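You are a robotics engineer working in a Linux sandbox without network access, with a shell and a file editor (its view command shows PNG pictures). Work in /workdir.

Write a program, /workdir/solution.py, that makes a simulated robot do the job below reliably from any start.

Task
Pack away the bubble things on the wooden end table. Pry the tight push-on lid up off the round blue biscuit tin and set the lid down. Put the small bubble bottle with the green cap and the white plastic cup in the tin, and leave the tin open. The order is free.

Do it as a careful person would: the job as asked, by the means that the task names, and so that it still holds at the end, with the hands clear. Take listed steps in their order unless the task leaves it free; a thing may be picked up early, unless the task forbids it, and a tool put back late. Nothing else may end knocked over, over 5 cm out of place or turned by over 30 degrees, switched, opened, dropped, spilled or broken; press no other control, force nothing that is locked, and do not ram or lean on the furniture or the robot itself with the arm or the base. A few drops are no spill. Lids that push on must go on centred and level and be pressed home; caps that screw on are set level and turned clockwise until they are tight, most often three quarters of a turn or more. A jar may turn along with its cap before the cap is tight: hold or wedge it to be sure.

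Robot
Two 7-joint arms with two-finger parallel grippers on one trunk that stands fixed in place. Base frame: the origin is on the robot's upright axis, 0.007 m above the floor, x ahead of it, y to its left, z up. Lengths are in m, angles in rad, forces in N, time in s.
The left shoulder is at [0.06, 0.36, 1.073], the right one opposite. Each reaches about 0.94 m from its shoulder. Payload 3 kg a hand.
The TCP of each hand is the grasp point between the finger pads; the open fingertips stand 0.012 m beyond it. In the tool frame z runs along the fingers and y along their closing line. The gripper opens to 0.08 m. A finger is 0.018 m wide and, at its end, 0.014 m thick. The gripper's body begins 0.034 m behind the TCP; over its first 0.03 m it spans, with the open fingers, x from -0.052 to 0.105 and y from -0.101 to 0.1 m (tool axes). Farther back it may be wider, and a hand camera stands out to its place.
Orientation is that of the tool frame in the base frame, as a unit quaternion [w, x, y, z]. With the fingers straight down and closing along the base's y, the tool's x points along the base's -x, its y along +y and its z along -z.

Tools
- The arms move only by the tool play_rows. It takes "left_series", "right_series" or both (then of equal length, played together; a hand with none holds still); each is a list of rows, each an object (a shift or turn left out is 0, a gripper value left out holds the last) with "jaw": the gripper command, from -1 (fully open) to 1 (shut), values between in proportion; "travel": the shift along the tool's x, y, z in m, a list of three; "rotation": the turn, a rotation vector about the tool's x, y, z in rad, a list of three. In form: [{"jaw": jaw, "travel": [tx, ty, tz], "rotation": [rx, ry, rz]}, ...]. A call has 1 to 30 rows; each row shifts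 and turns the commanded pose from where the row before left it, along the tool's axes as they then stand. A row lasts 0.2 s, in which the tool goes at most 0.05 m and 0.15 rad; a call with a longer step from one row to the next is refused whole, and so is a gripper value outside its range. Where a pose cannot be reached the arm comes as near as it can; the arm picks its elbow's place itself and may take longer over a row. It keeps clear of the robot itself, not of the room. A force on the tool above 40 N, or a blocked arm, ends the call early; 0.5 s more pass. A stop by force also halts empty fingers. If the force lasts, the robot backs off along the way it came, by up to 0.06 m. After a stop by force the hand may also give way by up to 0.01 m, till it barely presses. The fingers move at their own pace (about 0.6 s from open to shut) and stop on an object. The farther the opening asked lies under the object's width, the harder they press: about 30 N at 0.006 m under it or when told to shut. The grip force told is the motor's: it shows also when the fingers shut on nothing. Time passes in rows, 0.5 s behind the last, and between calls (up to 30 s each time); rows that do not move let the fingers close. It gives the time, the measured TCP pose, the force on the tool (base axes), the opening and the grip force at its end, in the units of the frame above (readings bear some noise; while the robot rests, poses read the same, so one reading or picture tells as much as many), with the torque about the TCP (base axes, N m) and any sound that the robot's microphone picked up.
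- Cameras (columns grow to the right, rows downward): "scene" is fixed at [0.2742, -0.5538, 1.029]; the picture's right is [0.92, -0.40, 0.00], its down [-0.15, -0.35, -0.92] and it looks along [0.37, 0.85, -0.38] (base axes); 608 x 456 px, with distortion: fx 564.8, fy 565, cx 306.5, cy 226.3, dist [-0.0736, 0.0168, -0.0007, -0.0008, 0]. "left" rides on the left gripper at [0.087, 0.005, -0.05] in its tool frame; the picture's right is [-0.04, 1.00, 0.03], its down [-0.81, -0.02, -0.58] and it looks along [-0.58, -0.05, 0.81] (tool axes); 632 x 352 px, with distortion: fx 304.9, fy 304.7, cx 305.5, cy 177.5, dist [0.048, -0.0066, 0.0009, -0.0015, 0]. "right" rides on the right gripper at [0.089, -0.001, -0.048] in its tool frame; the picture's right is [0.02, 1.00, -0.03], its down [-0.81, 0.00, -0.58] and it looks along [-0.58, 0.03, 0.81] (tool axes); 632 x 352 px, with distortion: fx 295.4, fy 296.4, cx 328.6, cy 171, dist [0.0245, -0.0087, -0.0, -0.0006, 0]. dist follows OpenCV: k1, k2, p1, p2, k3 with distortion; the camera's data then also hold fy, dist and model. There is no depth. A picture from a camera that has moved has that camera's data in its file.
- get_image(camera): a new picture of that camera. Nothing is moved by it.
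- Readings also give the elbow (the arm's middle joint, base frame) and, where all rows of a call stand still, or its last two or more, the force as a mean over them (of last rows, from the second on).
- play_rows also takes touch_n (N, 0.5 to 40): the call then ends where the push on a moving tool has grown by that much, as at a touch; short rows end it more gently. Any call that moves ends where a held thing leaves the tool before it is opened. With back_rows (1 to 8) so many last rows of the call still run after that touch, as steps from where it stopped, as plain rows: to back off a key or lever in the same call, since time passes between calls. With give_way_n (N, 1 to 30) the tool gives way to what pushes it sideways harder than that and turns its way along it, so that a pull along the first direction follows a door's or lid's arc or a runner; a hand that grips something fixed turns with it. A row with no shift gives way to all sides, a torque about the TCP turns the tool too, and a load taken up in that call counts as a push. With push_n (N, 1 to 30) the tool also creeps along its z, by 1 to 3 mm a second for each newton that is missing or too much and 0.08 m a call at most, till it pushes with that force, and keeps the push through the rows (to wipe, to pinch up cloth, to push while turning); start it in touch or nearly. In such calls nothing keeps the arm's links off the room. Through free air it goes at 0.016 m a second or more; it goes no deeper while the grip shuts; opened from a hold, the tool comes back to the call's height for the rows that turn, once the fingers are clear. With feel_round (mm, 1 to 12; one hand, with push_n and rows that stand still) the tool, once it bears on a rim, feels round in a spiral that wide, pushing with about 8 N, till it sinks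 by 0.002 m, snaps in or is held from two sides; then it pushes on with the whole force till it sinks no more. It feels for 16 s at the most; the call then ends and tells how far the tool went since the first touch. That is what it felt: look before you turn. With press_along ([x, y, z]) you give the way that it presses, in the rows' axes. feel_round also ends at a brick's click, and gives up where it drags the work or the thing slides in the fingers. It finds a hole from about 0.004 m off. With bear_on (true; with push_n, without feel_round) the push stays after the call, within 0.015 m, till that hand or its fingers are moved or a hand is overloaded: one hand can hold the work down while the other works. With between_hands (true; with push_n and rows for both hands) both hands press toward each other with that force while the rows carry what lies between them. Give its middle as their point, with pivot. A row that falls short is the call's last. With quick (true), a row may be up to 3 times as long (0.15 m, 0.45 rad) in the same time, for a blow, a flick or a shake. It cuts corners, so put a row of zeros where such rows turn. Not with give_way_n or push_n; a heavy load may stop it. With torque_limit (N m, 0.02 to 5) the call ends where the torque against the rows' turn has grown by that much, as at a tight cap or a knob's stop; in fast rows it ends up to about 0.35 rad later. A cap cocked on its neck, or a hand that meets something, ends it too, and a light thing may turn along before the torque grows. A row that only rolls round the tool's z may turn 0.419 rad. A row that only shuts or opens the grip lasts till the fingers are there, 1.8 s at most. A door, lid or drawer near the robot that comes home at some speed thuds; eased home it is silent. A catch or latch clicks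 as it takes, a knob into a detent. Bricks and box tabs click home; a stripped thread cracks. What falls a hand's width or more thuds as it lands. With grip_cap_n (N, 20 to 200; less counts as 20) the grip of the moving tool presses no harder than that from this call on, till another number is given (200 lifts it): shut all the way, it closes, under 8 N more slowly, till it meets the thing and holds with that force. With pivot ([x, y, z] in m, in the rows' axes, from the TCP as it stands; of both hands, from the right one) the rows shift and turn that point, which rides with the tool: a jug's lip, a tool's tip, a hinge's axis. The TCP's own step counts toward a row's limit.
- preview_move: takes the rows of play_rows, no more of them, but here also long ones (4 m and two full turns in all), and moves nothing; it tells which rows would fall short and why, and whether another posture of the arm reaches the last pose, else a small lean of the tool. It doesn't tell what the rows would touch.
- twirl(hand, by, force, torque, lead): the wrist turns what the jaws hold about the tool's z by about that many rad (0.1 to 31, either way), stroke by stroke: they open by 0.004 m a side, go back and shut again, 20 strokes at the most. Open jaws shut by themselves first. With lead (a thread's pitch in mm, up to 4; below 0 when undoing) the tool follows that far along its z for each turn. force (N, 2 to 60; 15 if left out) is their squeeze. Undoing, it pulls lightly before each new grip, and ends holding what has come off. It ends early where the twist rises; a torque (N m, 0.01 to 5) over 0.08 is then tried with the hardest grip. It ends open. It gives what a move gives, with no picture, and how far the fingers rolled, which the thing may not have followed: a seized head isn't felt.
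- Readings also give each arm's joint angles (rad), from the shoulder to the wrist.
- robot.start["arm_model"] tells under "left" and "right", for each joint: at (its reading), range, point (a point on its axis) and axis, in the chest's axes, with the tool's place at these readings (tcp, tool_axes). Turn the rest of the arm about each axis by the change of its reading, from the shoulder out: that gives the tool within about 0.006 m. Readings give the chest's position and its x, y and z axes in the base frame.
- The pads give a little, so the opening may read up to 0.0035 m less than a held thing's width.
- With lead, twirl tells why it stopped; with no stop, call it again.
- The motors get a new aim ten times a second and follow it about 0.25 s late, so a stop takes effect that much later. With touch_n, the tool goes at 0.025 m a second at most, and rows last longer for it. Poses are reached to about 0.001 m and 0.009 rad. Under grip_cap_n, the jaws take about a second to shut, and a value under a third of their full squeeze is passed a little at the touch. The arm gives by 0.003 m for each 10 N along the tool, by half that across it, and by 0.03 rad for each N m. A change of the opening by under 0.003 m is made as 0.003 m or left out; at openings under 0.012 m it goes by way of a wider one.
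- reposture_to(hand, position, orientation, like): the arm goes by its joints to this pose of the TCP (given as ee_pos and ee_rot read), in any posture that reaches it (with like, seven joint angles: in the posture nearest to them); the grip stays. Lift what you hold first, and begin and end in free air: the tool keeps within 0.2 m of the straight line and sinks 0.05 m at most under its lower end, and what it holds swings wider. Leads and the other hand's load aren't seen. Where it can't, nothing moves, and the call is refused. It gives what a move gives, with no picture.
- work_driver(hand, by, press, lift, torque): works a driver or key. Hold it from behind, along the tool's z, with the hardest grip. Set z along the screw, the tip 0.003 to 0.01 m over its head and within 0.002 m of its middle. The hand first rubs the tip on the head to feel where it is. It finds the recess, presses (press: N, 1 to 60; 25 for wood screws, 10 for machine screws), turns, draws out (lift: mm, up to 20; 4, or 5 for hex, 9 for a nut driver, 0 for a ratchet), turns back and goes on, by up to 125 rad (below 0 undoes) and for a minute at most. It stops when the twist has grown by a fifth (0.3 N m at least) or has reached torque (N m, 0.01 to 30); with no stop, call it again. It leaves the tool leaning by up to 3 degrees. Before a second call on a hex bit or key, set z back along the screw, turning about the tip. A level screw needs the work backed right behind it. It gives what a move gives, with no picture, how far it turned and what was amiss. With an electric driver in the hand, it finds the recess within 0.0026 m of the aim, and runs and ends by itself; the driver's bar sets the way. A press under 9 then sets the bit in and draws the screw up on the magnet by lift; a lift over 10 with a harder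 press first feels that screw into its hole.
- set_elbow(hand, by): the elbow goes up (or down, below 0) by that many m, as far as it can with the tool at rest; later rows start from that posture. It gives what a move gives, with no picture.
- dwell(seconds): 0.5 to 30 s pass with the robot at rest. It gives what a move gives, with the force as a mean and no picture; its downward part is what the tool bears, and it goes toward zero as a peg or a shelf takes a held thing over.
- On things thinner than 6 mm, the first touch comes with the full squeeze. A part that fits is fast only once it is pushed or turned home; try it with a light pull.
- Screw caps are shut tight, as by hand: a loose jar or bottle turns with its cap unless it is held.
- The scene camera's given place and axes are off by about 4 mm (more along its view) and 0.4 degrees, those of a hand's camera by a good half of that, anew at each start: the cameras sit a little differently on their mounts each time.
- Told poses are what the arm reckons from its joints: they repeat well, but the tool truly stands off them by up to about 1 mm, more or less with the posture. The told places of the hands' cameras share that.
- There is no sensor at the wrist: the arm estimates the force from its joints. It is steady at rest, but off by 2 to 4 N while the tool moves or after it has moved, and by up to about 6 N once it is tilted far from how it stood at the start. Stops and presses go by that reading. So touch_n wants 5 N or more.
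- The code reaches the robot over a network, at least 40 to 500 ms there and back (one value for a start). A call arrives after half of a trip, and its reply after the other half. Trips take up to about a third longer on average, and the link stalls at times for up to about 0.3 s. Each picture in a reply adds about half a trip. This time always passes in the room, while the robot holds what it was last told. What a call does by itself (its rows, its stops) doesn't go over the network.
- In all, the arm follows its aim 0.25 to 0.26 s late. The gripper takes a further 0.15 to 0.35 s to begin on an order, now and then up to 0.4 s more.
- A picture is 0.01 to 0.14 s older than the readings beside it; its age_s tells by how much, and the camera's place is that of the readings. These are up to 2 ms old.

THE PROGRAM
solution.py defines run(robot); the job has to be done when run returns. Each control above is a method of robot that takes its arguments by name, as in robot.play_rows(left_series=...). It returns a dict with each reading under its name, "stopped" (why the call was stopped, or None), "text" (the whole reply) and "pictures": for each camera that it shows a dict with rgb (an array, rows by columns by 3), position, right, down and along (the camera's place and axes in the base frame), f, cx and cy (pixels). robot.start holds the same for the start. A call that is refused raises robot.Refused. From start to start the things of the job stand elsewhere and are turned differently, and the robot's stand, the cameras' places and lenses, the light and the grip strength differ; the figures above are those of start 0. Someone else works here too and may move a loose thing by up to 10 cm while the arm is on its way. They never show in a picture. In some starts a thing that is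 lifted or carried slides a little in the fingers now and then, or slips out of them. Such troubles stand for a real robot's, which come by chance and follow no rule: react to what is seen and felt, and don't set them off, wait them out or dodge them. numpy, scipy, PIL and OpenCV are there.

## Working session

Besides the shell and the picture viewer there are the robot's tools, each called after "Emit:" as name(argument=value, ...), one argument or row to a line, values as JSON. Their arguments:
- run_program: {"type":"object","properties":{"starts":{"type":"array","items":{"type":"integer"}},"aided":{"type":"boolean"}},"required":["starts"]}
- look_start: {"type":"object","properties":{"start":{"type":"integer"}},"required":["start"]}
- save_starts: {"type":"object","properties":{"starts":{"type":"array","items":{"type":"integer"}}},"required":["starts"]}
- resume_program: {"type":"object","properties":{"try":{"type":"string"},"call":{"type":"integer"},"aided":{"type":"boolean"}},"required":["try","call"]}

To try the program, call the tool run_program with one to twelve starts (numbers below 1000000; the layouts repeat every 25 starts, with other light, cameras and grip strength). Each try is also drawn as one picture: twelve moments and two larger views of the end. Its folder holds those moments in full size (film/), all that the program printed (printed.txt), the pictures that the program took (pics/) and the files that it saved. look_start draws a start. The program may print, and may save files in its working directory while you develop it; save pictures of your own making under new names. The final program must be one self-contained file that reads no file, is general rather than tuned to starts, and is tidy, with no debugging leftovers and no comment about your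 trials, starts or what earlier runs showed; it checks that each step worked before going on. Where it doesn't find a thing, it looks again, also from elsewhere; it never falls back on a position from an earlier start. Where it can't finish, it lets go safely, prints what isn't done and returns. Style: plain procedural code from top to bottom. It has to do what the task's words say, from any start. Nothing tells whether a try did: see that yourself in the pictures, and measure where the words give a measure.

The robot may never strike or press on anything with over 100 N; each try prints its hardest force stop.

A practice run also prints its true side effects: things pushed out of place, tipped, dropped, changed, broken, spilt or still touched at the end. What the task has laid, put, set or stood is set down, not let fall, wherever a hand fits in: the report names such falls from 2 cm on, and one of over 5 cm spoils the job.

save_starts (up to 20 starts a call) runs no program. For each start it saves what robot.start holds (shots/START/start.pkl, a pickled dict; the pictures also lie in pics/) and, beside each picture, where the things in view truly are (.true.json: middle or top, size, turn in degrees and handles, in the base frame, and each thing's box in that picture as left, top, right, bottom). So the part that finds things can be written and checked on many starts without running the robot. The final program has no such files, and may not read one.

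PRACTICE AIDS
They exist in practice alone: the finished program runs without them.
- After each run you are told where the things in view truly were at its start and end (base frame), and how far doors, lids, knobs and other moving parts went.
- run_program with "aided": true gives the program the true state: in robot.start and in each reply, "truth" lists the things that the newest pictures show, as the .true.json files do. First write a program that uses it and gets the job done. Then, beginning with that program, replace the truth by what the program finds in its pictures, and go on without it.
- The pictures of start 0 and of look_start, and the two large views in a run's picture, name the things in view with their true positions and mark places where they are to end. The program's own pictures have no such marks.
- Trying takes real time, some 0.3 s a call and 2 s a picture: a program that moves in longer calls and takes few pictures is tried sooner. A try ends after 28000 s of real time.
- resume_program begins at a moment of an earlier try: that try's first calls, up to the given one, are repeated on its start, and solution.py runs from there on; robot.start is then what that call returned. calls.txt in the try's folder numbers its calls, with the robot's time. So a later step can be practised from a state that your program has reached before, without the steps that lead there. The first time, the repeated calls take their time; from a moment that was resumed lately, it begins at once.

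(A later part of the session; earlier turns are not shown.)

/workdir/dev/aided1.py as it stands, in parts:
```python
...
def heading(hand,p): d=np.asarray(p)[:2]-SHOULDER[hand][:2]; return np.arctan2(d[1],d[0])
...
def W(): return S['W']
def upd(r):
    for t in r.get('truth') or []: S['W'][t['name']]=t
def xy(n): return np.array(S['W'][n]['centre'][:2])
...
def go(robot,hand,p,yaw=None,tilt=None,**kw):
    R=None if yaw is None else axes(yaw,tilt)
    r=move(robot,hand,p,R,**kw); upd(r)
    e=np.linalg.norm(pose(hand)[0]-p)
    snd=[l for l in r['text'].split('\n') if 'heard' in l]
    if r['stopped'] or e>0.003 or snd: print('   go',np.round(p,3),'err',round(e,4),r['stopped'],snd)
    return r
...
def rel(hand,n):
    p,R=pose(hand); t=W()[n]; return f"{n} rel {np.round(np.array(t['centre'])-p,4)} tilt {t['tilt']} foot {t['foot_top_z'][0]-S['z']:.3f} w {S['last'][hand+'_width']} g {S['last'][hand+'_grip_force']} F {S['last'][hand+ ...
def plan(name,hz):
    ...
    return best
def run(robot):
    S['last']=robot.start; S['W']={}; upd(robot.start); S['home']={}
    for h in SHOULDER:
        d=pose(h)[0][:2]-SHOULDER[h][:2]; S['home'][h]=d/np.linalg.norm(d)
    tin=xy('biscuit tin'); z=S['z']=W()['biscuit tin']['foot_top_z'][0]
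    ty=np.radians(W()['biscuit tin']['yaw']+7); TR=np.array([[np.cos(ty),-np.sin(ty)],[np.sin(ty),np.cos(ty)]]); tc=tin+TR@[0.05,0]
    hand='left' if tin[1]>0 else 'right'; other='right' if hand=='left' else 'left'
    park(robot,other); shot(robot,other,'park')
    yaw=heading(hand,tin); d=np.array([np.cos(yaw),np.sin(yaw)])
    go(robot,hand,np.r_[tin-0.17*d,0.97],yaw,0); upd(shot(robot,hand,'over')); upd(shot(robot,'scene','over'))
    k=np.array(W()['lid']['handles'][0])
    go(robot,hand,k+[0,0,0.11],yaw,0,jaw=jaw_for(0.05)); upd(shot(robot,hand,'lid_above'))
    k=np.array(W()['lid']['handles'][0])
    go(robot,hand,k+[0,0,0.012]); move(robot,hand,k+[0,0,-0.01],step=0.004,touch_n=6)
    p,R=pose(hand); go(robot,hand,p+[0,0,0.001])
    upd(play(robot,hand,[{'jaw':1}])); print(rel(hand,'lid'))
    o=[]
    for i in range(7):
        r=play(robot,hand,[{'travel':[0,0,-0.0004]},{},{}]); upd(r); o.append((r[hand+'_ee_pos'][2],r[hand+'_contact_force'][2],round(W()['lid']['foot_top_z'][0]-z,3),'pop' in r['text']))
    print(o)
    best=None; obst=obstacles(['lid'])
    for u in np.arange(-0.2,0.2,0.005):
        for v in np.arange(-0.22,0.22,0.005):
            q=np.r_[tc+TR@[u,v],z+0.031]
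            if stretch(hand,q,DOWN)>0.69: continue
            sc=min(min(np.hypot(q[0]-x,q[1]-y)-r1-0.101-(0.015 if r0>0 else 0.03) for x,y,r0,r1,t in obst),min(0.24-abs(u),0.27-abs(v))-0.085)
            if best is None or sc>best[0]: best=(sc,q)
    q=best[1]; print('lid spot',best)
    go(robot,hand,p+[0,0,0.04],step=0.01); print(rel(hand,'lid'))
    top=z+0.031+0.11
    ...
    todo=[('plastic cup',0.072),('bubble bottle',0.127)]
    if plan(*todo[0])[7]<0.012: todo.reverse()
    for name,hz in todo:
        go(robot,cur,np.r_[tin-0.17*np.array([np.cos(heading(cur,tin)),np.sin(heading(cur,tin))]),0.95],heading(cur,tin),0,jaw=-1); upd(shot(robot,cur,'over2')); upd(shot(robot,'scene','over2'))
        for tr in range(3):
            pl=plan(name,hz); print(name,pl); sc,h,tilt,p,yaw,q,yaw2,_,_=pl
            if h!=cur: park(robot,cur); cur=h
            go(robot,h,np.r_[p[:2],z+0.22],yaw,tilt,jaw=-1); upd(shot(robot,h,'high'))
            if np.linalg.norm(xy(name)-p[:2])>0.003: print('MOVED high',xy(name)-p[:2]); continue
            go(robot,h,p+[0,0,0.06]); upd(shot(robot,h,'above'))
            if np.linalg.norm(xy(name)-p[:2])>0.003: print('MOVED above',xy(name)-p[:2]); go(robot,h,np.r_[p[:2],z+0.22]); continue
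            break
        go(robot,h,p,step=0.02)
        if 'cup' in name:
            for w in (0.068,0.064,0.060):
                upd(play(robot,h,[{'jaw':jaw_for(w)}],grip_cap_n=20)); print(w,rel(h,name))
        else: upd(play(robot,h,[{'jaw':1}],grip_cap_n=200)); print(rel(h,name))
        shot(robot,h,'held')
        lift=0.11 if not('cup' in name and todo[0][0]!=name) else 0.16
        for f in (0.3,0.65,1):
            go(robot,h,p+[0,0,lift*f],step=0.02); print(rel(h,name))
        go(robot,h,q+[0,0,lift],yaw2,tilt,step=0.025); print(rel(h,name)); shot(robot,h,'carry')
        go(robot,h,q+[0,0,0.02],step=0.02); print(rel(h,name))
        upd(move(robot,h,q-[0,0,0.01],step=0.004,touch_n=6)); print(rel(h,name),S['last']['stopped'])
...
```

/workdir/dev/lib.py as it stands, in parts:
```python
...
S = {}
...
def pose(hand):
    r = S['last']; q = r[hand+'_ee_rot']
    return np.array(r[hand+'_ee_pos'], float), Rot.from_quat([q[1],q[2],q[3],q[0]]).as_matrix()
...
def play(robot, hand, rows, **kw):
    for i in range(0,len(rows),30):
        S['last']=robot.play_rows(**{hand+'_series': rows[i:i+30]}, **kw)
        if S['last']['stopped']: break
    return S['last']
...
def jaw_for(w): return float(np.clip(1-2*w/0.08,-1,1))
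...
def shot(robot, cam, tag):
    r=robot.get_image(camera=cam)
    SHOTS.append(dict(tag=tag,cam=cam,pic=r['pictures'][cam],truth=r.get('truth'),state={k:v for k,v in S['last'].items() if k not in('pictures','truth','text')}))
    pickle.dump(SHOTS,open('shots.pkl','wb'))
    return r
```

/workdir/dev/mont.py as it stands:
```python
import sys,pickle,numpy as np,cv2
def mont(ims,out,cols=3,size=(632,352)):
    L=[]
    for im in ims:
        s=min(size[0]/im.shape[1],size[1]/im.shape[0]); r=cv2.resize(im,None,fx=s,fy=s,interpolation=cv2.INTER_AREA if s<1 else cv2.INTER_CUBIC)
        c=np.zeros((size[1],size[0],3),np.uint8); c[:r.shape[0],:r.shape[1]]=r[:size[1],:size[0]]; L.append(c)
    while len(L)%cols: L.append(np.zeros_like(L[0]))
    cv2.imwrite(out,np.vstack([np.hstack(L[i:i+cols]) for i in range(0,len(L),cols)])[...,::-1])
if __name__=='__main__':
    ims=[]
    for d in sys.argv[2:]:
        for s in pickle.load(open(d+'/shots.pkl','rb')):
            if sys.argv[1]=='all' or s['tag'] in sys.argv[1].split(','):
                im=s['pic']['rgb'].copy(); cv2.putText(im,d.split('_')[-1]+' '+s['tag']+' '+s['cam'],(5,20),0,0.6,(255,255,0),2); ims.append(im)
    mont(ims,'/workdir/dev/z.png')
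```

Emit:
run_program(
  starts=[0,2,3,4],
  aided=true,
)

```text
start 0: the program ran to its end; ended at 90 s after 70 calls; force stops 0; side effects: none; picture: runs/006_start0/film.png
truly, at the start (base frame, m): biscuit tin middle [0.641, 0.21, 0.565], turned -40.0 degrees; bubble bottle middle [0.579, 0.061, 0.591], turned -77.0 degrees; plastic cup middle [0.65, -0.053, 0.568], turned -81.0 degrees; lid middle [0.641, 0.21, 0.611], turned -40.0 degrees; bubble bottle cap middle [0.579, 0.061, 0.651], turned -77.0 degrees
truly, at the end (base frame, m): biscuit tin middle [0.641, 0.211, 0.565], turned -40.0 degrees; bubble bottle middle [0.607, 0.24, 0.595], turned -60.0 degrees; plastic cup middle [0.686, 0.211, 0.572], turned -69.0 degrees; bubble bottle cap middle [0.607, 0.24, 0.655], turned -60.0 degrees; lid middle [0.653, 0.422, 0.54], turned -20.0 degrees
s far along as the tool got
plastic cup (np.float64(0.013248328986040203), 'left', np.float64(0.13962634015954636), array([ 0.65 , -0.053,  0.595]), np.float64(-0.26166011399034267), array([0.686, 0.211, 0.597]), np.float64(-0.05913826661192956), np.float64(0.023952802448803403), np.float64(0.008793469665560598))
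   go [ 0.65  -0.053  0.743] err 0.0031 None []
0.068 plastic cup rel [ 0.0003 -0.0007 -0.0265] tilt 0 foot 0.000 w 0.068 g 0.0 F [-2.8, -1.7, 2.4]
0.064 plastic cup rel [ 0.0012 -0.0007 -0.0267] tilt 0 foot 0.000 w 0.0615 g 22.4 F [-2.7, -1.8, 2.3]
0.06 plastic cup rel [ 0.0013 -0.0007 -0.0268] tilt 0 foot 0.000 w 0.063 g 8.2 F [-2.7, -1.8, 2.7]
plastic cup rel [ 0.001  -0.0006 -0.0261] tilt 0 foot 0.033 w 0.0622 g 13.4 F [-3.0, -1.8, -0.2]
plastic cup rel [ 0.001  -0.0003 -0.0266] tilt 0 foot 0.071 w 0.0622 g 14.2 F [-1.5, -1.7, 0.2]
plastic cup rel [ 0.0012  0.     -0.0267] tilt 0 foot 0.110 w 0.0622 g 13.7 F [0.1, -0.8, -0.1]
plastic cup rel [ 0.0013  0.0001 -0.0273] tilt 0 foot 0.112 w 0.0622 g 13.8 F [-0.9, -1.7, 1.2]
plastic cup rel [ 0.0008 -0.0001 -0.0264] tilt 0 foot 0.021 w 0.0622 g 13.6 F [-0.8, 1.0, 1.4]
plastic cup rel [ 0.0008  0.0001 -0.0266] tilt 0 foot 0.004 w 0.0622 g 13.8 F [-1.6, 0.4, 2.0] stopped in row 7 (left hand): the force on the tool changed by as much as was asked; the commanded pose now lies on the row's line, as far along as the tool got
bubble bottle (np.float64(0.028999999999999998), 'left', np.float64(0.0), array([0.579, 0.061, 0.65 ]), np.float64(-0.5226664973014812), array([0.606528  , 0.23992544, 0.652     ]), np.float64(-0.21626824890928303), np.float64(0.025), np.float64(0.02))
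bubble bottle rel [ 0.0001 -0.0006 -0.0588] tilt 0 foot 0.000 w 0.0425 g 30.0 F [-1.7, 0.5, 2.4]
bubble bottle rel [ 0.0003 -0.0005 -0.0592] tilt 0 foot 0.033 w 0.0425 g 30.2 F [-2.3, 0.9, -2.2]
bubble bottle rel [ 0.0003 -0.0005 -0.0589] tilt 0 foot 0.072 w 0.0425 g 30.0 F [-1.9, 0.5, -1.9]
bubble bottle rel [ 0.0008 -0.0001 -0.0582] tilt 0 foot 0.109 w 0.0425 g 30.5 F [-2.6, -0.8, 0.2]
bubble bottle rel [ 0.0011  0.0003 -0.0585] tilt 0 foot 0.112 w 0.0425 g 30.2 F [-1.8, -0.7, -2.0]
bubble bottle rel [ 0.0013 -0.001  -0.0587] tilt 0 foot 0.023 w 0.0425 g 29.9 F [0.0, 0.1, -1.2]
bubble bottle rel [ 0.0006  0.     -0.0589] tilt 0 foot 0.004 w 0.0425 g 30.2 F [-1.2, -1.5, -2.1] stopped in row 7 (left hand): the force on the tool changed by as much as was asked; the commanded pose now lies on the row's line, as far along as the tool got

start 2: the program ran to its end; ended at 93 s after 71 calls; force stops 0; side effects: none; picture: runs/006_start2/film.png
truly, at the start (base frame, m): biscuit tin middle [0.604, 0.137, 0.575], turned -44.0 degrees; bubble bottle middle [0.554, -0.023, 0.6], turned 172.0 degrees; plastic cup middle [0.645, -0.119, 0.578], turned -94.0 degrees; bubble bottle cap middle [0.554, -0.023, 0.66], turned 172.0 degrees; lid middle [0.604, 0.137, 0.62], turned -44.0 degrees
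truly, at the end (base frame, m): biscuit tin middle [0.605, 0.138, 0.575], turned -44.0 degrees; bubble bottle middle [0.599, 0.183, 0.604], turned -169.0 degrees; plastic cup middle [0.661, 0.118, 0.582], turned -99.0 degrees; bubble bottle cap middle [0.599, 0.183, 0.664], turned -169.0 degrees; lid middle [0.406, 0.056, 0.549], turned -65.0 degrees
he commanded pose now lies on the row's line, as far along as the tool got
plastic cup (np.float64(0.01465892535158574), 'left', np.float64(0.2792526803190927), array([ 0.645, -0.119,  0.604]), np.float64(-0.16250296681880627), array([0.64728617, 0.12260909, 0.606     ]), np.float64(-0.3841362129675826), np.float64(0.023429203673205105), np.float64(0.011801562351442592))
0.068 plastic cup rel [ 0.0008 -0.0005 -0.0259] tilt 0 foot 0.000 w 0.0673 g 0.1 F [0.0, 1.0, 1.8]
0.064 plastic cup rel [ 0.0008  0.0005 -0.0259] tilt 0 foot 0.000 w 0.0644 g 1.1 F [0.0, 0.9, 1.9]
0.06 plastic cup rel [ 0.0008  0.0005 -0.0261] tilt 0 foot 0.000 w 0.0625 g 10.3 F [-0.4, -0.1, 1.9]
plastic cup rel [ 0.0005  0.0009 -0.0267] tilt 0 foot 0.033 w 0.0622 g 9.1 F [0.8, -0.3, -1.7]
plastic cup rel [ 0.0008  0.0008 -0.0268] tilt 0 foot 0.071 w 0.0622 g 10.3 F [-0.5, -1.0, -1.8]
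   go [ 0.645 -0.119  0.714] err 0.0009 stopped in row 2 (left hand): the held thing left the tool; the commanded pose is now the measured one []
plastic cup rel [ 0.0009  0.0008 -0.0115] tilt 16 foot 0.116 w 0.0592 g 3.2 F [2.0, -2.6, -1.4]
plastic cup rel [ 0.0005  0.0005 -0.0124] tilt 16 foot 0.118 w 0.0592 g 3.1 F [1.9, -2.1, -1.5]
plastic cup rel [-0.0002  0.001  -0.0118] tilt 16 foot 0.027 w 0.0592 g 3.2 F [1.8, -0.9, 0.6]
plastic cup rel [-0.0002  0.0004 -0.011 ] tilt 15 foot 0.000 w 0.0596 g 3.3 F [0.8, -1.8, 2.2] None
bubble bottle (np.float64(0.028999999999999998), 'left', np.float64(0.0), array([ 0.554, -0.023,  0.659]), np.float64(-0.6594997436696278), array([0.59718583, 0.18231635, 0.661     ]), np.float64(-0.3194395907194313), np.float64(0.025), np.float64(0.02))
bubble bottle rel [ 0.0003  0.0007 -0.0575] tilt 0 foot 0.000 w 0.0425 g 22.9 F [0.4, -1.3, -0.4]
bubble bottle rel [ 0.0007 -0.0004 -0.0579] tilt 0 foot 0.034 w 0.0425 g 22.8 F [-0.1, -1.8, -2.8]
bubble bottle rel [ 0.0004  0.0009 -0.0581] tilt 0 foot 0.073 w 0.0425 g 23.0 F [1.6, -2.7, -2.6]
bubble bottle rel [ 0.0007  0.001  -0.0578] tilt 0 foot 0.111 w 0.0425 g 23.5 F [-0.3, -1.3, -3.1]
bubble bottle rel [ 0.0013  0.0001 -0.0581] tilt 1 foot 0.113 w 0.0425 g 23.5 F [0.0, -2.1, -2.1]
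bubble bottle rel [ 0.0017  0.0001 -0.058 ] tilt 1 foot 0.023 w 0.0425 g 22.9 F [1.6, 0.4, 0.0]
bubble bottle rel [ 0.0012  0.0006 -0.0579] tilt 0 foot 0.005 w 0.0425 g 22.8 F [0.4, -1.7, -2.9] stopped in row 7 (left hand): the force on the tool changed by as much as was asked; the commanded pose now lies on the row's line, as far along as the tool got

start 3: the program ran to its end; ended at 80 s after 70 calls; force stops 0; side effects: none; picture: runs/006_start3/film.png
truly, at the start (base frame, m): biscuit tin middle [0.575, 0.191, 0.569], turned -41.0 degrees; bubble bottle middle [0.784, 0.047, 0.595], turned 103.0 degrees; plastic cup middle [0.634, -0.075, 0.572], turned -145.0 degrees; lid middle [0.575, 0.191, 0.615], turned -41.0 degrees; bubble bottle cap middle [0.784, 0.047, 0.655], turned 103.0 degrees
truly, at the end (base frame, m): biscuit tin middle [0.575, 0.19, 0.569], turned -41.0 degrees; bubble bottle middle [0.552, 0.23, 0.599], turned 112.0 degrees; plastic cup middle [0.618, 0.173, 0.576], turned -123.0 degrees; bubble bottle cap middle [0.552, 0.23, 0.659], turned 112.0 degrees; lid middle [0.593, 0.403, 0.543], turned -18.0 degrees
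truly, parts that move: recliner sofa door side release lever turns from 0 (shut) to 35 (open) degrees: -0 at the start, -0 to -0 on the way, -0 at the end
153] tilt 0 foot 0.000 w 0.0204 g 22.2 F [-0.5, -1.3, 0.4] stopped in row 7 (left hand): the force on the tool changed by as much as was asked; the commanded pose now lies on the row's line, as far along as the tool got
plastic cup (np.float64(0.015223495897582956), 'left', np.float64(0.2792526803190927), array([ 0.634, -0.075,  0.599]), np.float64(-0.6484996786587511), array([0.61728617, 0.17460909, 0.601     ]), np.float64(-0.3211510396266526), np.float64(0.025), np.float64(0.012010238418641121))
0.068 plastic cup rel [-0.0002 -0.0002 -0.0263] tilt 0 foot 0.000 w 0.068 g 0.0 F [-0.3, -1.7, -0.8]
0.064 plastic cup rel [-0.0002 -0.0002 -0.0263] tilt 0 foot 0.000 w 0.0644 g 0.9 F [-0.5, -1.8, -0.7]
0.06 plastic cup rel [-0.0003 -0.0002 -0.0265] tilt 0 foot 0.000 w 0.0624 g 7.1 F [-0.3, -1.7, -0.5]
plastic cup rel [-0.0001 -0.0003 -0.0271] tilt 0 foot 0.032 w 0.0624 g 7.1 F [0.2, -1.6, -0.2]
plastic cup rel [-0.0005 -0.0003 -0.0274] tilt 1 foot 0.072 w 0.0624 g 7.3 F [0.3, -0.3, 0.0]
plastic cup rel [-0.0003 -0.0005 -0.0268] tilt 1 foot 0.109 w 0.0624 g 7.7 F [-0.1, -0.6, -1.2]
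plastic cup rel [ 0.0001 -0.0006 -0.0271] tilt 1 foot 0.110 w 0.0624 g 7.1 F [-0.1, -0.9, -0.2]
plastic cup rel [ 0.0004 -0.001  -0.027 ] tilt 1 foot 0.021 w 0.0624 g 6.7 F [0.2, -0.9, 0.0]
plastic cup rel [-0.0003  0.0002 -0.017 ] tilt 0 foot 0.003 w 0.0608 g 3.2 F [-1.0, -0.2, 3.1] None
bubble bottle (np.float64(0.024811209795213608), 'left', np.float64(0.2792526803190927), array([0.784, 0.047, 0.654]), np.float64(-0.40805475226461574), array([0.5525    , 0.22897114, 0.656     ]), np.float64(-0.2600251206338584), np.float64(0.025), np.float64(0.02))
bubble bottle rel [ 0.      0.0004 -0.059 ] tilt 0 foot 0.000 w 0.0424 g 21.7 F [0.7, -1.0, -0.1]
bubble bottle rel [-0.0008  0.0002 -0.0591] tilt 0 foot 0.031 w 0.0424 g 21.8 F [0.9, -0.6, -2.8]
bubble bottle rel [ 0.      0.0004 -0.0597] tilt 0 foot 0.072 w 0.0424 g 22.1 F [0.2, -1.3, -2.2]
bubble bottle rel [-0.0006 -0.0004 -0.0592] tilt 0 foot 0.109 w 0.0424 g 22.1 F [0.1, -0.4, -3.7]
bubble bottle rel [ 0.0006 -0.0001 -0.0597] tilt 1 foot 0.112 w 0.0424 g 21.3 F [0.3, -1.4, -2.9]
bubble bottle rel [-0.0005  0.0005 -0.0597] tilt 1 foot 0.021 w 0.0424 g 22.3 F [-0.2, -1.0, -2.6]
bubble bottle rel [-0.0004  0.     -0.0592] tilt 1 foot 0.003 w 0.0424 g 22.1 F [-0.7, -0.1, -1.8] stopped in row 7 (left hand): the force on the tool changed by as much as was asked; the commanded pose now lies on the row's line, as far along as the tool got

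start 4: the program ran to its end; ended at 106 s after 70 calls; force stops 0; side effects: none; picture: runs/006_start4/film.png
truly, at the start (base frame, m): biscuit tin middle [0.615, 0.166, 0.565], turned -47.0 degrees; bubble bottle middle [0.66, 0.007, 0.591], turned -106.0 degrees; plastic cup middle [0.585, -0.028, 0.568], turned 50.0 degrees; bubble bottle cap middle [0.66, 0.007, 0.651], turned -106.0 degrees; lid middle [0.615, 0.166, 0.611], turned -47.0 degrees
truly, at the end (base frame, m): biscuit tin middle [0.615, 0.166, 0.565], turned -47.0 degrees; bubble bottle middle [0.593, 0.204, 0.595], turned -92.0 degrees; plastic cup middle [0.658, 0.15, 0.572], turned 7.0 degrees; bubble bottle cap middle [0.593, 0.204, 0.655], turned -92.0 degrees; lid middle [0.653, 0.375, 0.54], turned -25.0 degrees
sked; the commanded pose now lies on the row's line, as far along as the tool got
plastic cup (np.float64(0.015049543900073655), 'left', np.float64(0.13962634015954636), array([ 0.585, -0.028,  0.595]), np.float64(0.4107428944038285), array([0.65728617, 0.15060909, 0.597     ]), np.float64(-0.33718296339263415), np.float64(0.021711338204527104), np.float64(0.010668059467967856))
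0.068 plastic cup rel [ 0.0006  0.001  -0.0272] tilt 0 foot 0.000 w 0.0681 g 0.0 F [0.6, 0.6, 1.4]
0.064 plastic cup rel [ 0.0006  0.     -0.0272] tilt 0 foot 0.000 w 0.0639 g 0.1 F [0.6, 0.5, 1.5]
0.06 plastic cup rel [ 0.0005  0.     -0.0273] tilt 0 foot 0.000 w 0.0616 g 8.6 F [0.6, 0.5, 1.4]
plastic cup rel [ 0.0003  0.0003 -0.0275] tilt 0 foot 0.032 w 0.0616 g 8.3 F [1.2, -0.1, -0.4]
plastic cup rel [ 0.0005  0.     -0.0273] tilt 0 foot 0.071 w 0.0616 g 8.5 F [1.0, 0.2, 0.1]
plastic cup rel [ 0.0004  0.0001 -0.0278] tilt 0 foot 0.110 w 0.0616 g 8.7 F [0.5, 1.2, -0.2]
plastic cup rel [ 0.0008 -0.0008 -0.0272] tilt 0 foot 0.111 w 0.0616 g 8.7 F [0.7, -0.8, -0.1]
plastic cup rel [ 0.0003 -0.0003 -0.0272] tilt 1 foot 0.021 w 0.0616 g 8.6 F [0.6, -0.3, 1.0]
plastic cup rel [-0.0001 -0.0002 -0.027 ] tilt 0 foot 0.004 w 0.0614 g 8.7 F [0.5, 1.0, 0.4] stopped in row 7 (left hand): the force on the tool changed by as much as was asked; the commanded pose now lies on the row's line, as far along as the tool got
bubble bottle (np.float64(0.028999999999999998), 'left', np.float64(0.0), array([0.66 , 0.007, 0.65 ]), np.float64(-0.5317969004706213), array([0.5925    , 0.20497114, 0.652     ]), np.float64(-0.28330313651703326), np.float64(0.025), np.float64(0.02))
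bubble bottle rel [ 0.0007 -0.0004 -0.0583] tilt 0 foot 0.000 w 0.0421 g 28.9 F [0.8, 0.1, -0.1]
bubble bottle rel [ 0.0006 -0.001  -0.0584] tilt 0 foot 0.034 w 0.0421 g 29.5 F [1.2, -0.7, -2.3]
bubble bottle rel [-0.0001 -0.001  -0.0585] tilt 0 foot 0.072 w 0.0421 g 28.7 F [-0.1, -0.2, -1.4]
bubble bottle rel [ 0.001  -0.0012 -0.0585] tilt 0 foot 0.110 w 0.0421 g 29.0 F [0.5, 0.2, -2.7]
bubble bottle rel [ 0.0011 -0.0005 -0.0586] tilt 0 foot 0.112 w 0.0421 g 28.7 F [1.3, 0.2, -2.1]
bubble bottle rel [ 0.0014  0.0001 -0.0584] tilt 0 foot 0.023 w 0.0421 g 29.1 F [0.5, 0.6, -1.1]
bubble bottle rel [ 0.0009 -0.0005 -0.0585] tilt 0 foot 0.004 w 0.0421 g 28.7 F [0.8, -0.3, -1.2] stopped in row 7 (left hand): the force on the tool changed by as much as was asked; the commanded pose now lies on the row's line, as far along as the tool got
```

```bash
cd /workdir; for s in 0 2 3 4; do echo == $s; sed 's/np.float64//g' runs/006_start$s/printed.txt | cut -c1-260 | head -12; done; python3 dev/mont.py over2,high,above,held,carry,placed,end runs/006_start2
```

```text
== 0
lid rel [-0.0003  0.0005 -0.0148] tilt 0 foot 0.071 w 0.02 g 30.1 F [-3.7, 0.2, 1.6]
[(0.6258, 1.6, 0.071, False), (0.6269, 0.4, 0.072, True), (0.6268, 1.0, 0.072, False), (0.6268, 1.0, 0.072, False), (0.6274, -0.7, 0.073, False), (0.6274, -0.7, 0.073, False), (0.6282, -0.6, 0.073, False)]
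lid spot ((-0.003277734537656188), array([0.65369781, 0.42234115, 0.554     ]))
lid rel [ 0.0001  0.     -0.0151] tilt 0 foot 0.110 w 0.02 g 30.1 F [-3.1, 0.2, -1.1]
lid rel [-0.0003 -0.0002 -0.0152] tilt 0 foot 0.109 w 0.02 g 30.2 F [-1.5, -1.8, 1.9]
lid rel [ 0.0006  0.0005 -0.0146] tilt 0 foot 0.019 w 0.02 g 29.3 F [-0.9, -0.4, 0.2]
lid rel [ 0.      0.0003 -0.0146] tilt 0 foot 0.000 w 0.02 g 29.6 F [-1.4, 0.8, 3.2] stopped in row 7 (left hand): the force on the tool changed by as much as was asked; the commanded pose now lies on the row's line, as far along as the tool got
plastic cup ((0.013248328986040203), 'left', (0.13962634015954636), array([ 0.65 , -0.053,  0.595]), (-0.26166011399034267), array([0.686, 0.211, 0.597]), (-0.05913826661192956), (0.023952802448803403), (0.008793469665560598))
   go [ 0.65  -0.053  0.743] err 0.0031 None []
0.068 plastic cup rel [ 0.0003 -0.0007 -0.0265] tilt 0 foot 0.000 w 0.068 g 0.0 F [-2.8, -1.7, 2.4]
0.064 plastic cup rel [ 0.0012 -0.0007 -0.0267] tilt 0 foot 0.000 w 0.0615 g 22.4 F [-2.7, -1.8, 2.3]
0.06 plastic cup rel [ 0.0013 -0.0007 -0.0268] tilt 0 foot 0.000 w 0.063 g 8.2 F [-2.7, -1.8, 2.7]
== 2
lid rel [ 0.0001  0.0011 -0.015 ] tilt 0 foot 0.071 w 0.0204 g 22.6 F [0.6, -0.3, 0.0]
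[(0.635, 0.1, 0.071, False), (0.6356, 0.8, 0.072, False), (0.6367, -0.6, 0.073, False), (0.6367, -0.7, 0.073, False), (0.6368, -0.7, 0.073, False), (0.6374, -0.7, 0.073, False), (0.6373, -0.6, 0.073, False)]
lid spot ((-0.0009637904476634124), array([0.40880749, 0.05244301, 0.563     ]))
lid rel [-0.0004  0.0008 -0.0153] tilt 0 foot 0.112 w 0.0204 g 22.7 F [-1.4, -0.2, -3.4]
lid rel [ 0.0003  0.0012 -0.0146] tilt 1 foot 0.158 w 0.0204 g 23.1 F [-0.6, -1.2, -2.3]
lid rel [-0.0023  0.0036 -0.0184] tilt 1 foot 0.013 w 0.0204 g 23.1 F [1.0, -0.7, -1.0]
lid rel [-0.0024  0.0032 -0.0187] tilt 0 foot 0.000 w 0.0204 g 23.1 F [-1.9, -0.3, 3.5] stopped in row 6 (left hand): the force on the tool changed by as much as was asked; the commanded pose now lies on the row's line, as far along as the tool got
plastic cup ((0.01465892535158574), 'left', (0.2792526803190927), array([ 0.645, -0.119,  0.604]), (-0.16250296681880627), array([0.64728617, 0.12260909, 0.606     ]), (-0.3841362129675826), (0.023429203673205105), (0.011801562351442592))
0.068 plastic cup rel [ 0.0008 -0.0005 -0.0259] tilt 0 foot 0.000 w 0.0673 g 0.1 F [0.0, 1.0, 1.8]
0.064 plastic cup rel [ 0.0008  0.0005 -0.0259] tilt 0 foot 0.000 w 0.0644 g 1.1 F [0.0, 0.9, 1.9]
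0.06 plastic cup rel [ 0.0008  0.0005 -0.0261] tilt 0 foot 0.000 w 0.0625 g 10.3 F [-0.4, -0.1, 1.9]
plastic cup rel [ 0.0005  0.0009 -0.0267] tilt 0 foot 0.033 w 0.0622 g 9.1 F [0.8, -0.3, -1.7]
== 3
lid rel [ 0.0009 -0.0005 -0.0153] tilt 0 foot 0.070 w 0.0204 g 21.9 F [0.0, -0.3, 1.5]
[(0.6293, 1.5, 0.07, False), (0.6299, 1.3, 0.071, False), (0.6308, 1.3, 0.072, False), (0.6308, 1.2, 0.072, False), (0.6316, 0.9, 0.072, False), (0.6317, 1.0, 0.072, False), (0.6321, 0.3, 0.073, False)]
lid spot ((-0.0012824892256735748), array([0.59140174, 0.40308721, 0.558     ]))
lid rel [ 0.0008 -0.0003 -0.0153] tilt 0 foot 0.110 w 0.0204 g 22.0 F [-0.4, -0.2, -1.1]
lid rel [ 0.0013 -0.0005 -0.0156] tilt 1 foot 0.107 w 0.0204 g 21.8 F [-0.4, -1.2, 0.6]
lid rel [ 0.0009  0.     -0.0151] tilt 1 foot 0.018 w 0.0204 g 22.1 F [-0.6, -0.8, -0.3]
lid rel [ 0.0005 -0.0003 -0.0153] tilt 0 foot 0.000 w 0.0204 g 22.2 F [-0.5, -1.3, 0.4] stopped in row 7 (left hand): the force on the tool changed by as much as was asked; the commanded pose now lies on the row's line, as far along as the tool got
plastic cup ((0.015223495897582956), 'left', (0.2792526803190927), array([ 0.634, -0.075,  0.599]), (-0.6484996786587511), array([0.61728617, 0.17460909, 0.601     ]), (-0.3211510396266526), (0.025), (0.012010238418641121))
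0.068 plastic cup rel [-0.0002 -0.0002 -0.0263] tilt 0 foot 0.000 w 0.068 g 0.0 F [-0.3, -1.7, -0.8]
0.064 plastic cup rel [-0.0002 -0.0002 -0.0263] tilt 0 foot 0.000 w 0.0644 g 0.9 F [-0.5, -1.8, -0.7]
0.06 plastic cup rel [-0.0003 -0.0002 -0.0265] tilt 0 foot 0.000 w 0.0624 g 7.1 F [-0.3, -1.7, -0.5]
plastic cup rel [-0.0001 -0.0003 -0.0271] tilt 0 foot 0.032 w 0.0624 g 7.1 F [0.2, -1.6, -0.2]
== 4
lid rel [-0.0003  0.0004 -0.0149] tilt 0 foot 0.071 w 0.0196 g 29.2 F [1.1, -0.1, -0.3]
[(0.6259, -0.1, 0.071, False), (0.6259, -0.3, 0.071, False), (0.6268, 0.5, 0.072, True), (0.6268, 0.4, 0.072, False), (0.6278, -0.7, 0.073, False), (0.6278, -0.8, 0.073, False), (0.6278, -0.8, 0.073, False)]
lid spot ((-0.0022795261381732684), array([0.65348104, 0.37521092, 0.554     ]))
lid rel [-0.0012 -0.0001 -0.0153] tilt 0 foot 0.110 w 0.0196 g 29.1 F [1.3, -0.1, -2.1]
lid rel [-0.0004  0.0002 -0.0157] tilt 0 foot 0.109 w 0.0196 g 29.1 F [1.6, 0.1, -0.4]
lid rel [-0.0004 -0.0001 -0.0151] tilt 0 foot 0.018 w 0.0196 g 28.4 F [0.6, 0.5, -0.2]
lid rel [-0.0008  0.0001 -0.0149] tilt 0 foot 0.000 w 0.0196 g 29.1 F [-0.4, -0.9, 2.3] stopped in row 8 (left hand): the force on the tool changed by as much as was asked; the commanded pose now lies on the row's line, as far along as the tool got
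plastic cup ((0.015049543900073655), 'left', (0.13962634015954636), array([ 0.585, -0.028,  0.595]), (0.4107428944038285), array([0.65728617, 0.15060909, 0.597     ]), (-0.33718296339263415), (0.021711338204527104), (0.010668059467967856))
0.068 plastic cup rel [ 0.0006  0.001  -0.0272] tilt 0 foot 0.000 w 0.0681 g 0.0 F [0.6, 0.6, 1.4]
0.064 plastic cup rel [ 0.0006  0.     -0.0272] tilt 0 foot 0.000 w 0.0639 g 0.1 F [0.6, 0.5, 1.5]
0.06 plastic cup rel [ 0.0005  0.     -0.0273] tilt 0 foot 0.000 w 0.0616 g 8.6 F [0.6, 0.5, 1.4]
plastic cup rel [ 0.0003  0.0003 -0.0275] tilt 0 foot 0.032 w 0.0616 g 8.3 F [1.2, -0.1, -0.4]
```

View /workdir/dev/z.png

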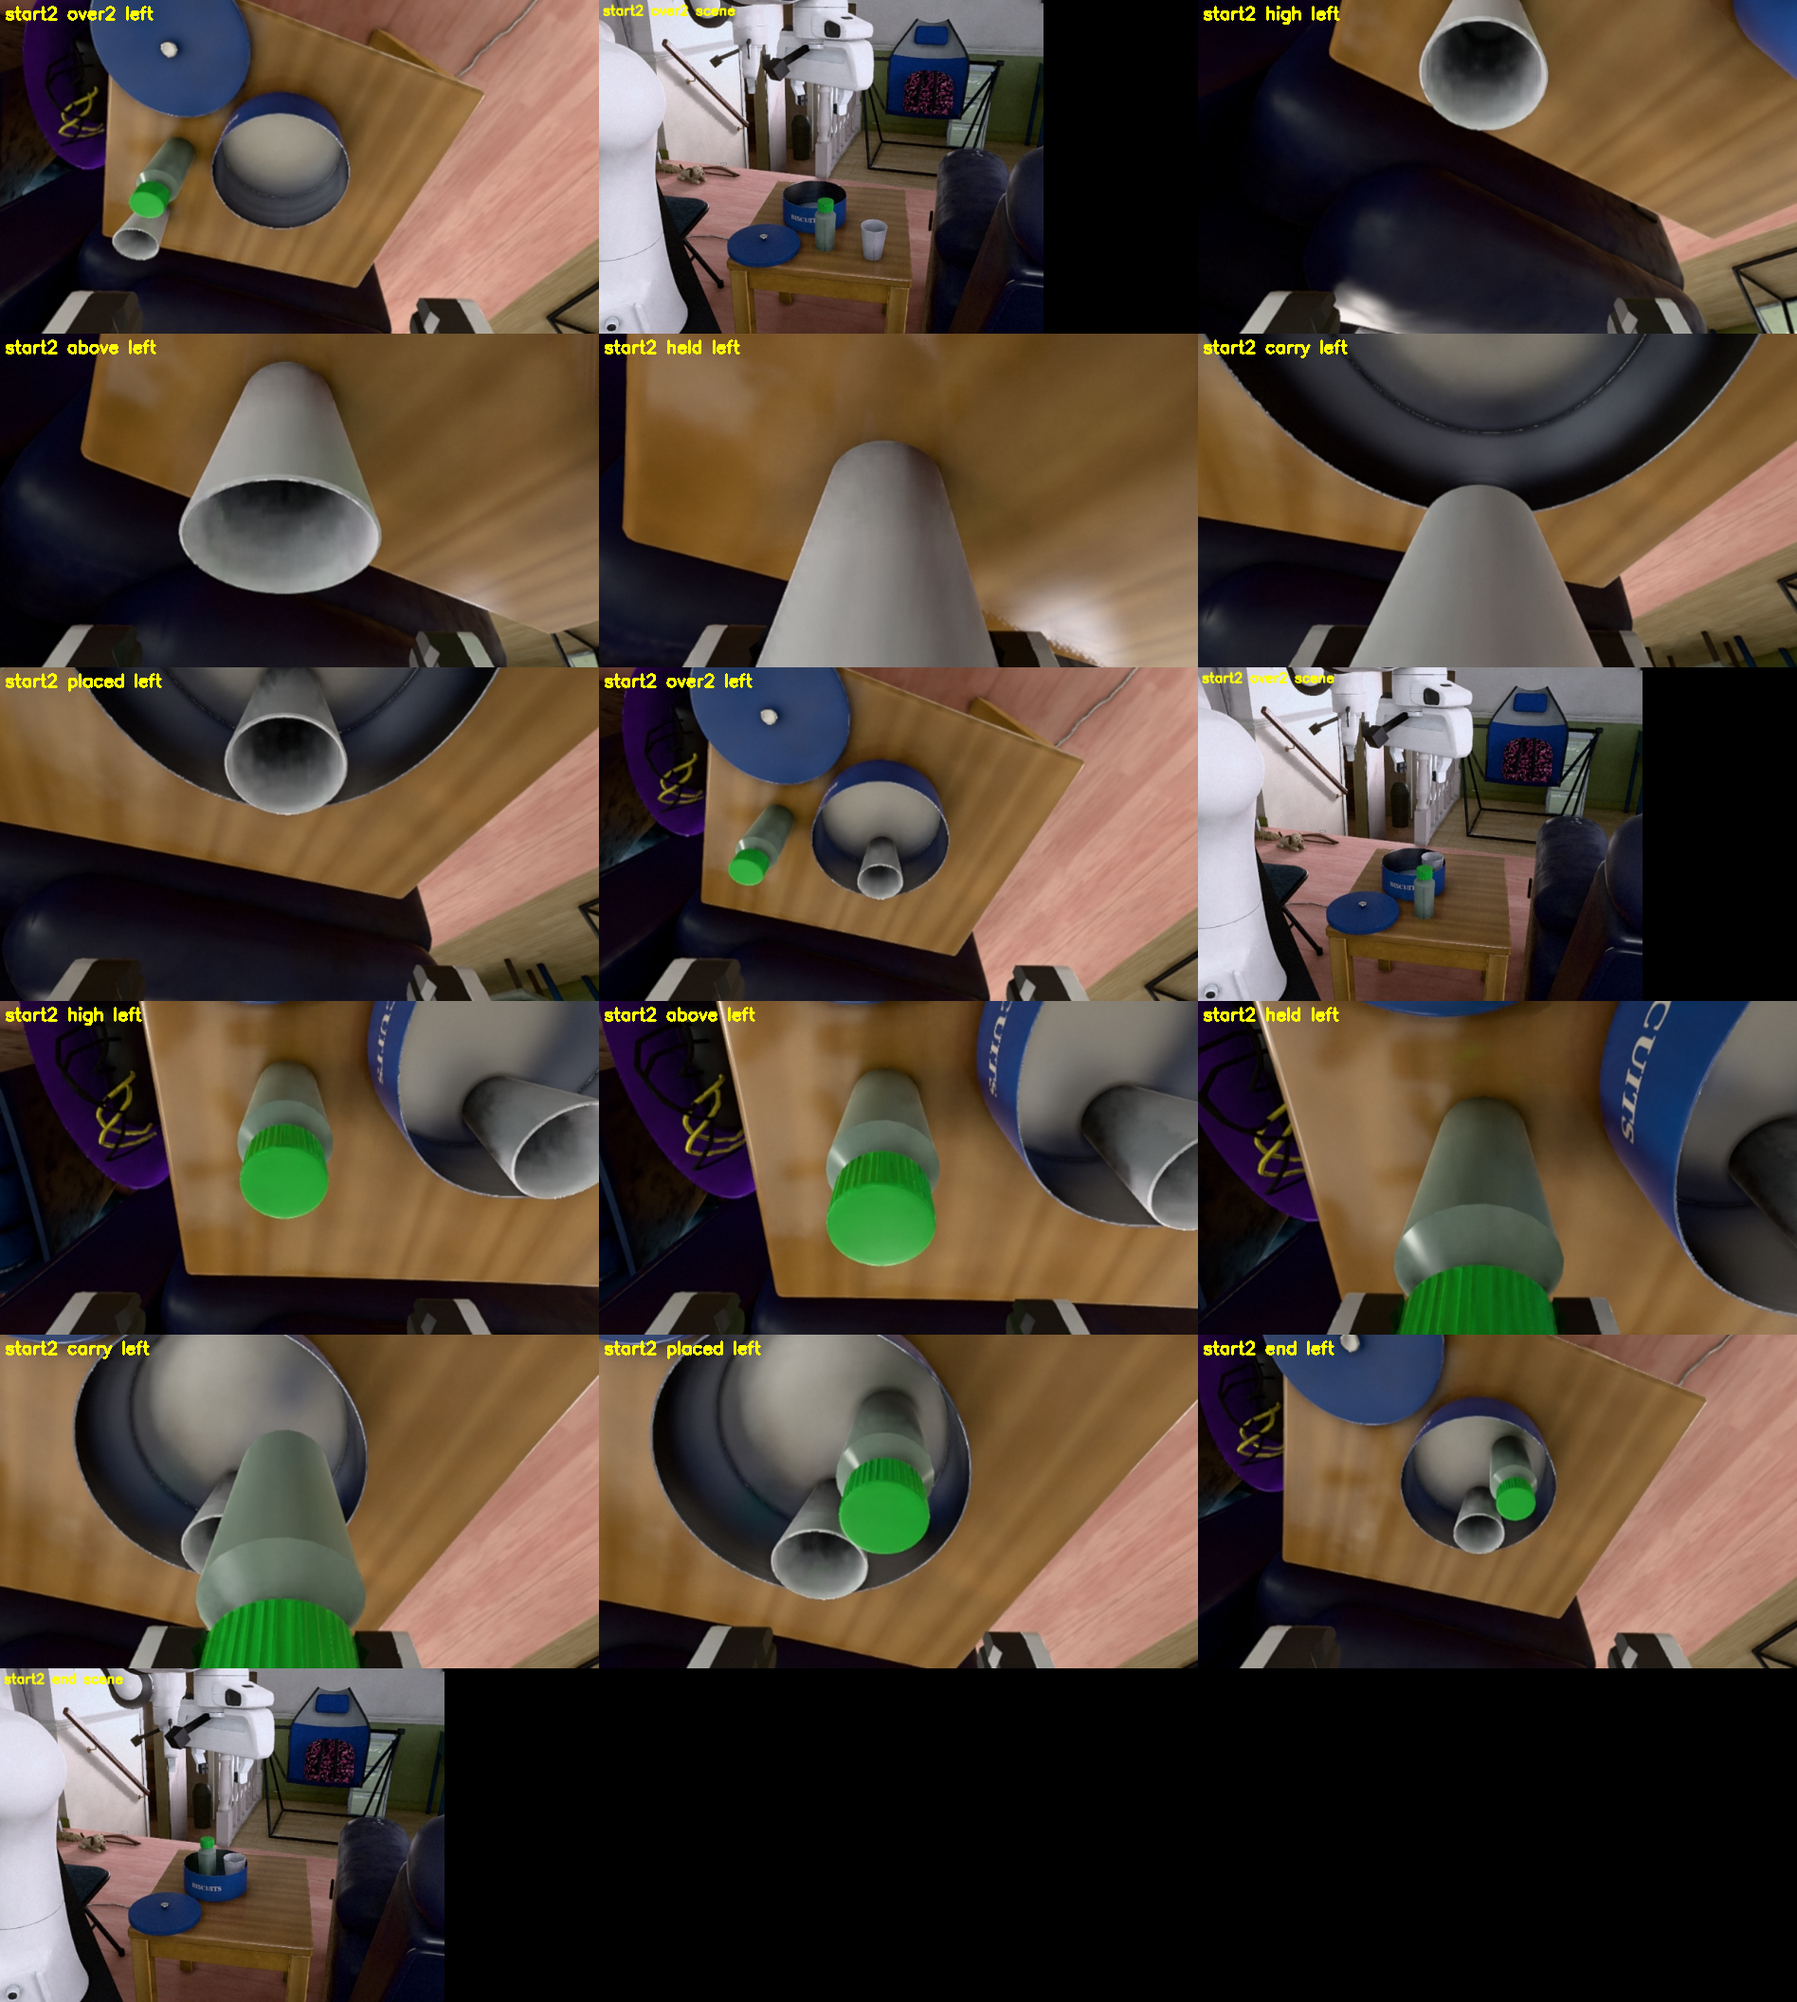

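```bash
cd /workdir; python3 - <<'E'
s=open('dev/aided1.py').read()
s=s.replace("""            for w in (0.068,0.064,0.060):
                upd(play(robot,h,[{'jaw':jaw_for(w)}],grip_cap_n=20)); print(w,rel(h,name))""","""            upd(play(robot,h,[{'jaw':1}],grip_cap_n=20)); print(rel(h,name))""")
s=s.replace("""    o=[]
    for i in range(7):
        r=play(robot,hand,[{'travel':[0,0,-0.0004]},{},{}]); upd(r); o.append((r[hand+'_ee_pos'][2],r[hand+'_contact_force'][2],round(W()['lid']['foot_top_z'][0]-z,3),'pop' in r['text']))
    print(o)
""","")
s=s.replace("def run(robot):","""class Lost(Exception): pass
def run(robot):
    try: run1(robot)
    except Lost as e:
        hand=str(e); print('LOST'); upd(robot.dwell(seconds=2)); upd(shot(robot,'scene','lost')); upd(shot(robot,hand,'lost'))
        for t in W().values(): print(t['name'],t['centre'],t['tilt'],round(t['foot_top_z'][0]-S['z'],3))
        tin=xy('biscuit tin'); cur=hand; p,R=pose(hand); go(robot,cur,np.r_[p[:2],0.8])
        go(robot,cur,np.r_[tin-0.17*np.array([np.cos(heading(cur,tin)),np.sin(heading(cur,tin))]),0.97],heading(cur,tin),0,jaw=-1); shot(robot,cur,'lost2'); shot(robot,'scene','lost2')
    print('SUMMARY',*S.get('ev',[]),sep='\\n')
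def run1(robot):""")
s=s.replace("""    p,R=pose(hand); t=W()[n]; return""","""    p,R=pose(hand); t=W()[n]; d=R.T@(np.array(t['centre'])-p); o=S.get('rel')
    if o and o[0]==n and (np.linalg.norm(d-o[1])>0.003 or abs(t['tilt']-o[2])>3): S.setdefault('ev',[]).append(f"t={S['last']['clock']} {n} slid {np.round(d-o[1],4)} tilt {o[2]}->{t['tilt']} w {S['last'][hand+'_width']} foot {t['foot_top_z'][0]-S['z']:.3f} {(S['last']['stopped'] or '')[:60]}")
    S['rel']=(n,d,t['tilt'])
    if S['last'][hand+'_width']<0.008: raise Lost(hand)
    return""")
s=s.replace("print('MOVED high',xy(name)-p[:2])","S.setdefault('ev',[]).append(f'MOVED high {name} {xy(name)-p[:2]}')").replace("print('MOVED above',xy(name)-p[:2])","S.setdefault('ev',[]).append(f'MOVED above {name} {xy(name)-p[:2]}')")
s=s.replace("    print('SUMMARY'","    print(' '*1500);print('SUMMARY'")
open('dev/aided1.py','w').write(s)
E
cat dev/lib.py dev/aided1.py > solution.py
```

```text
(no output)
```

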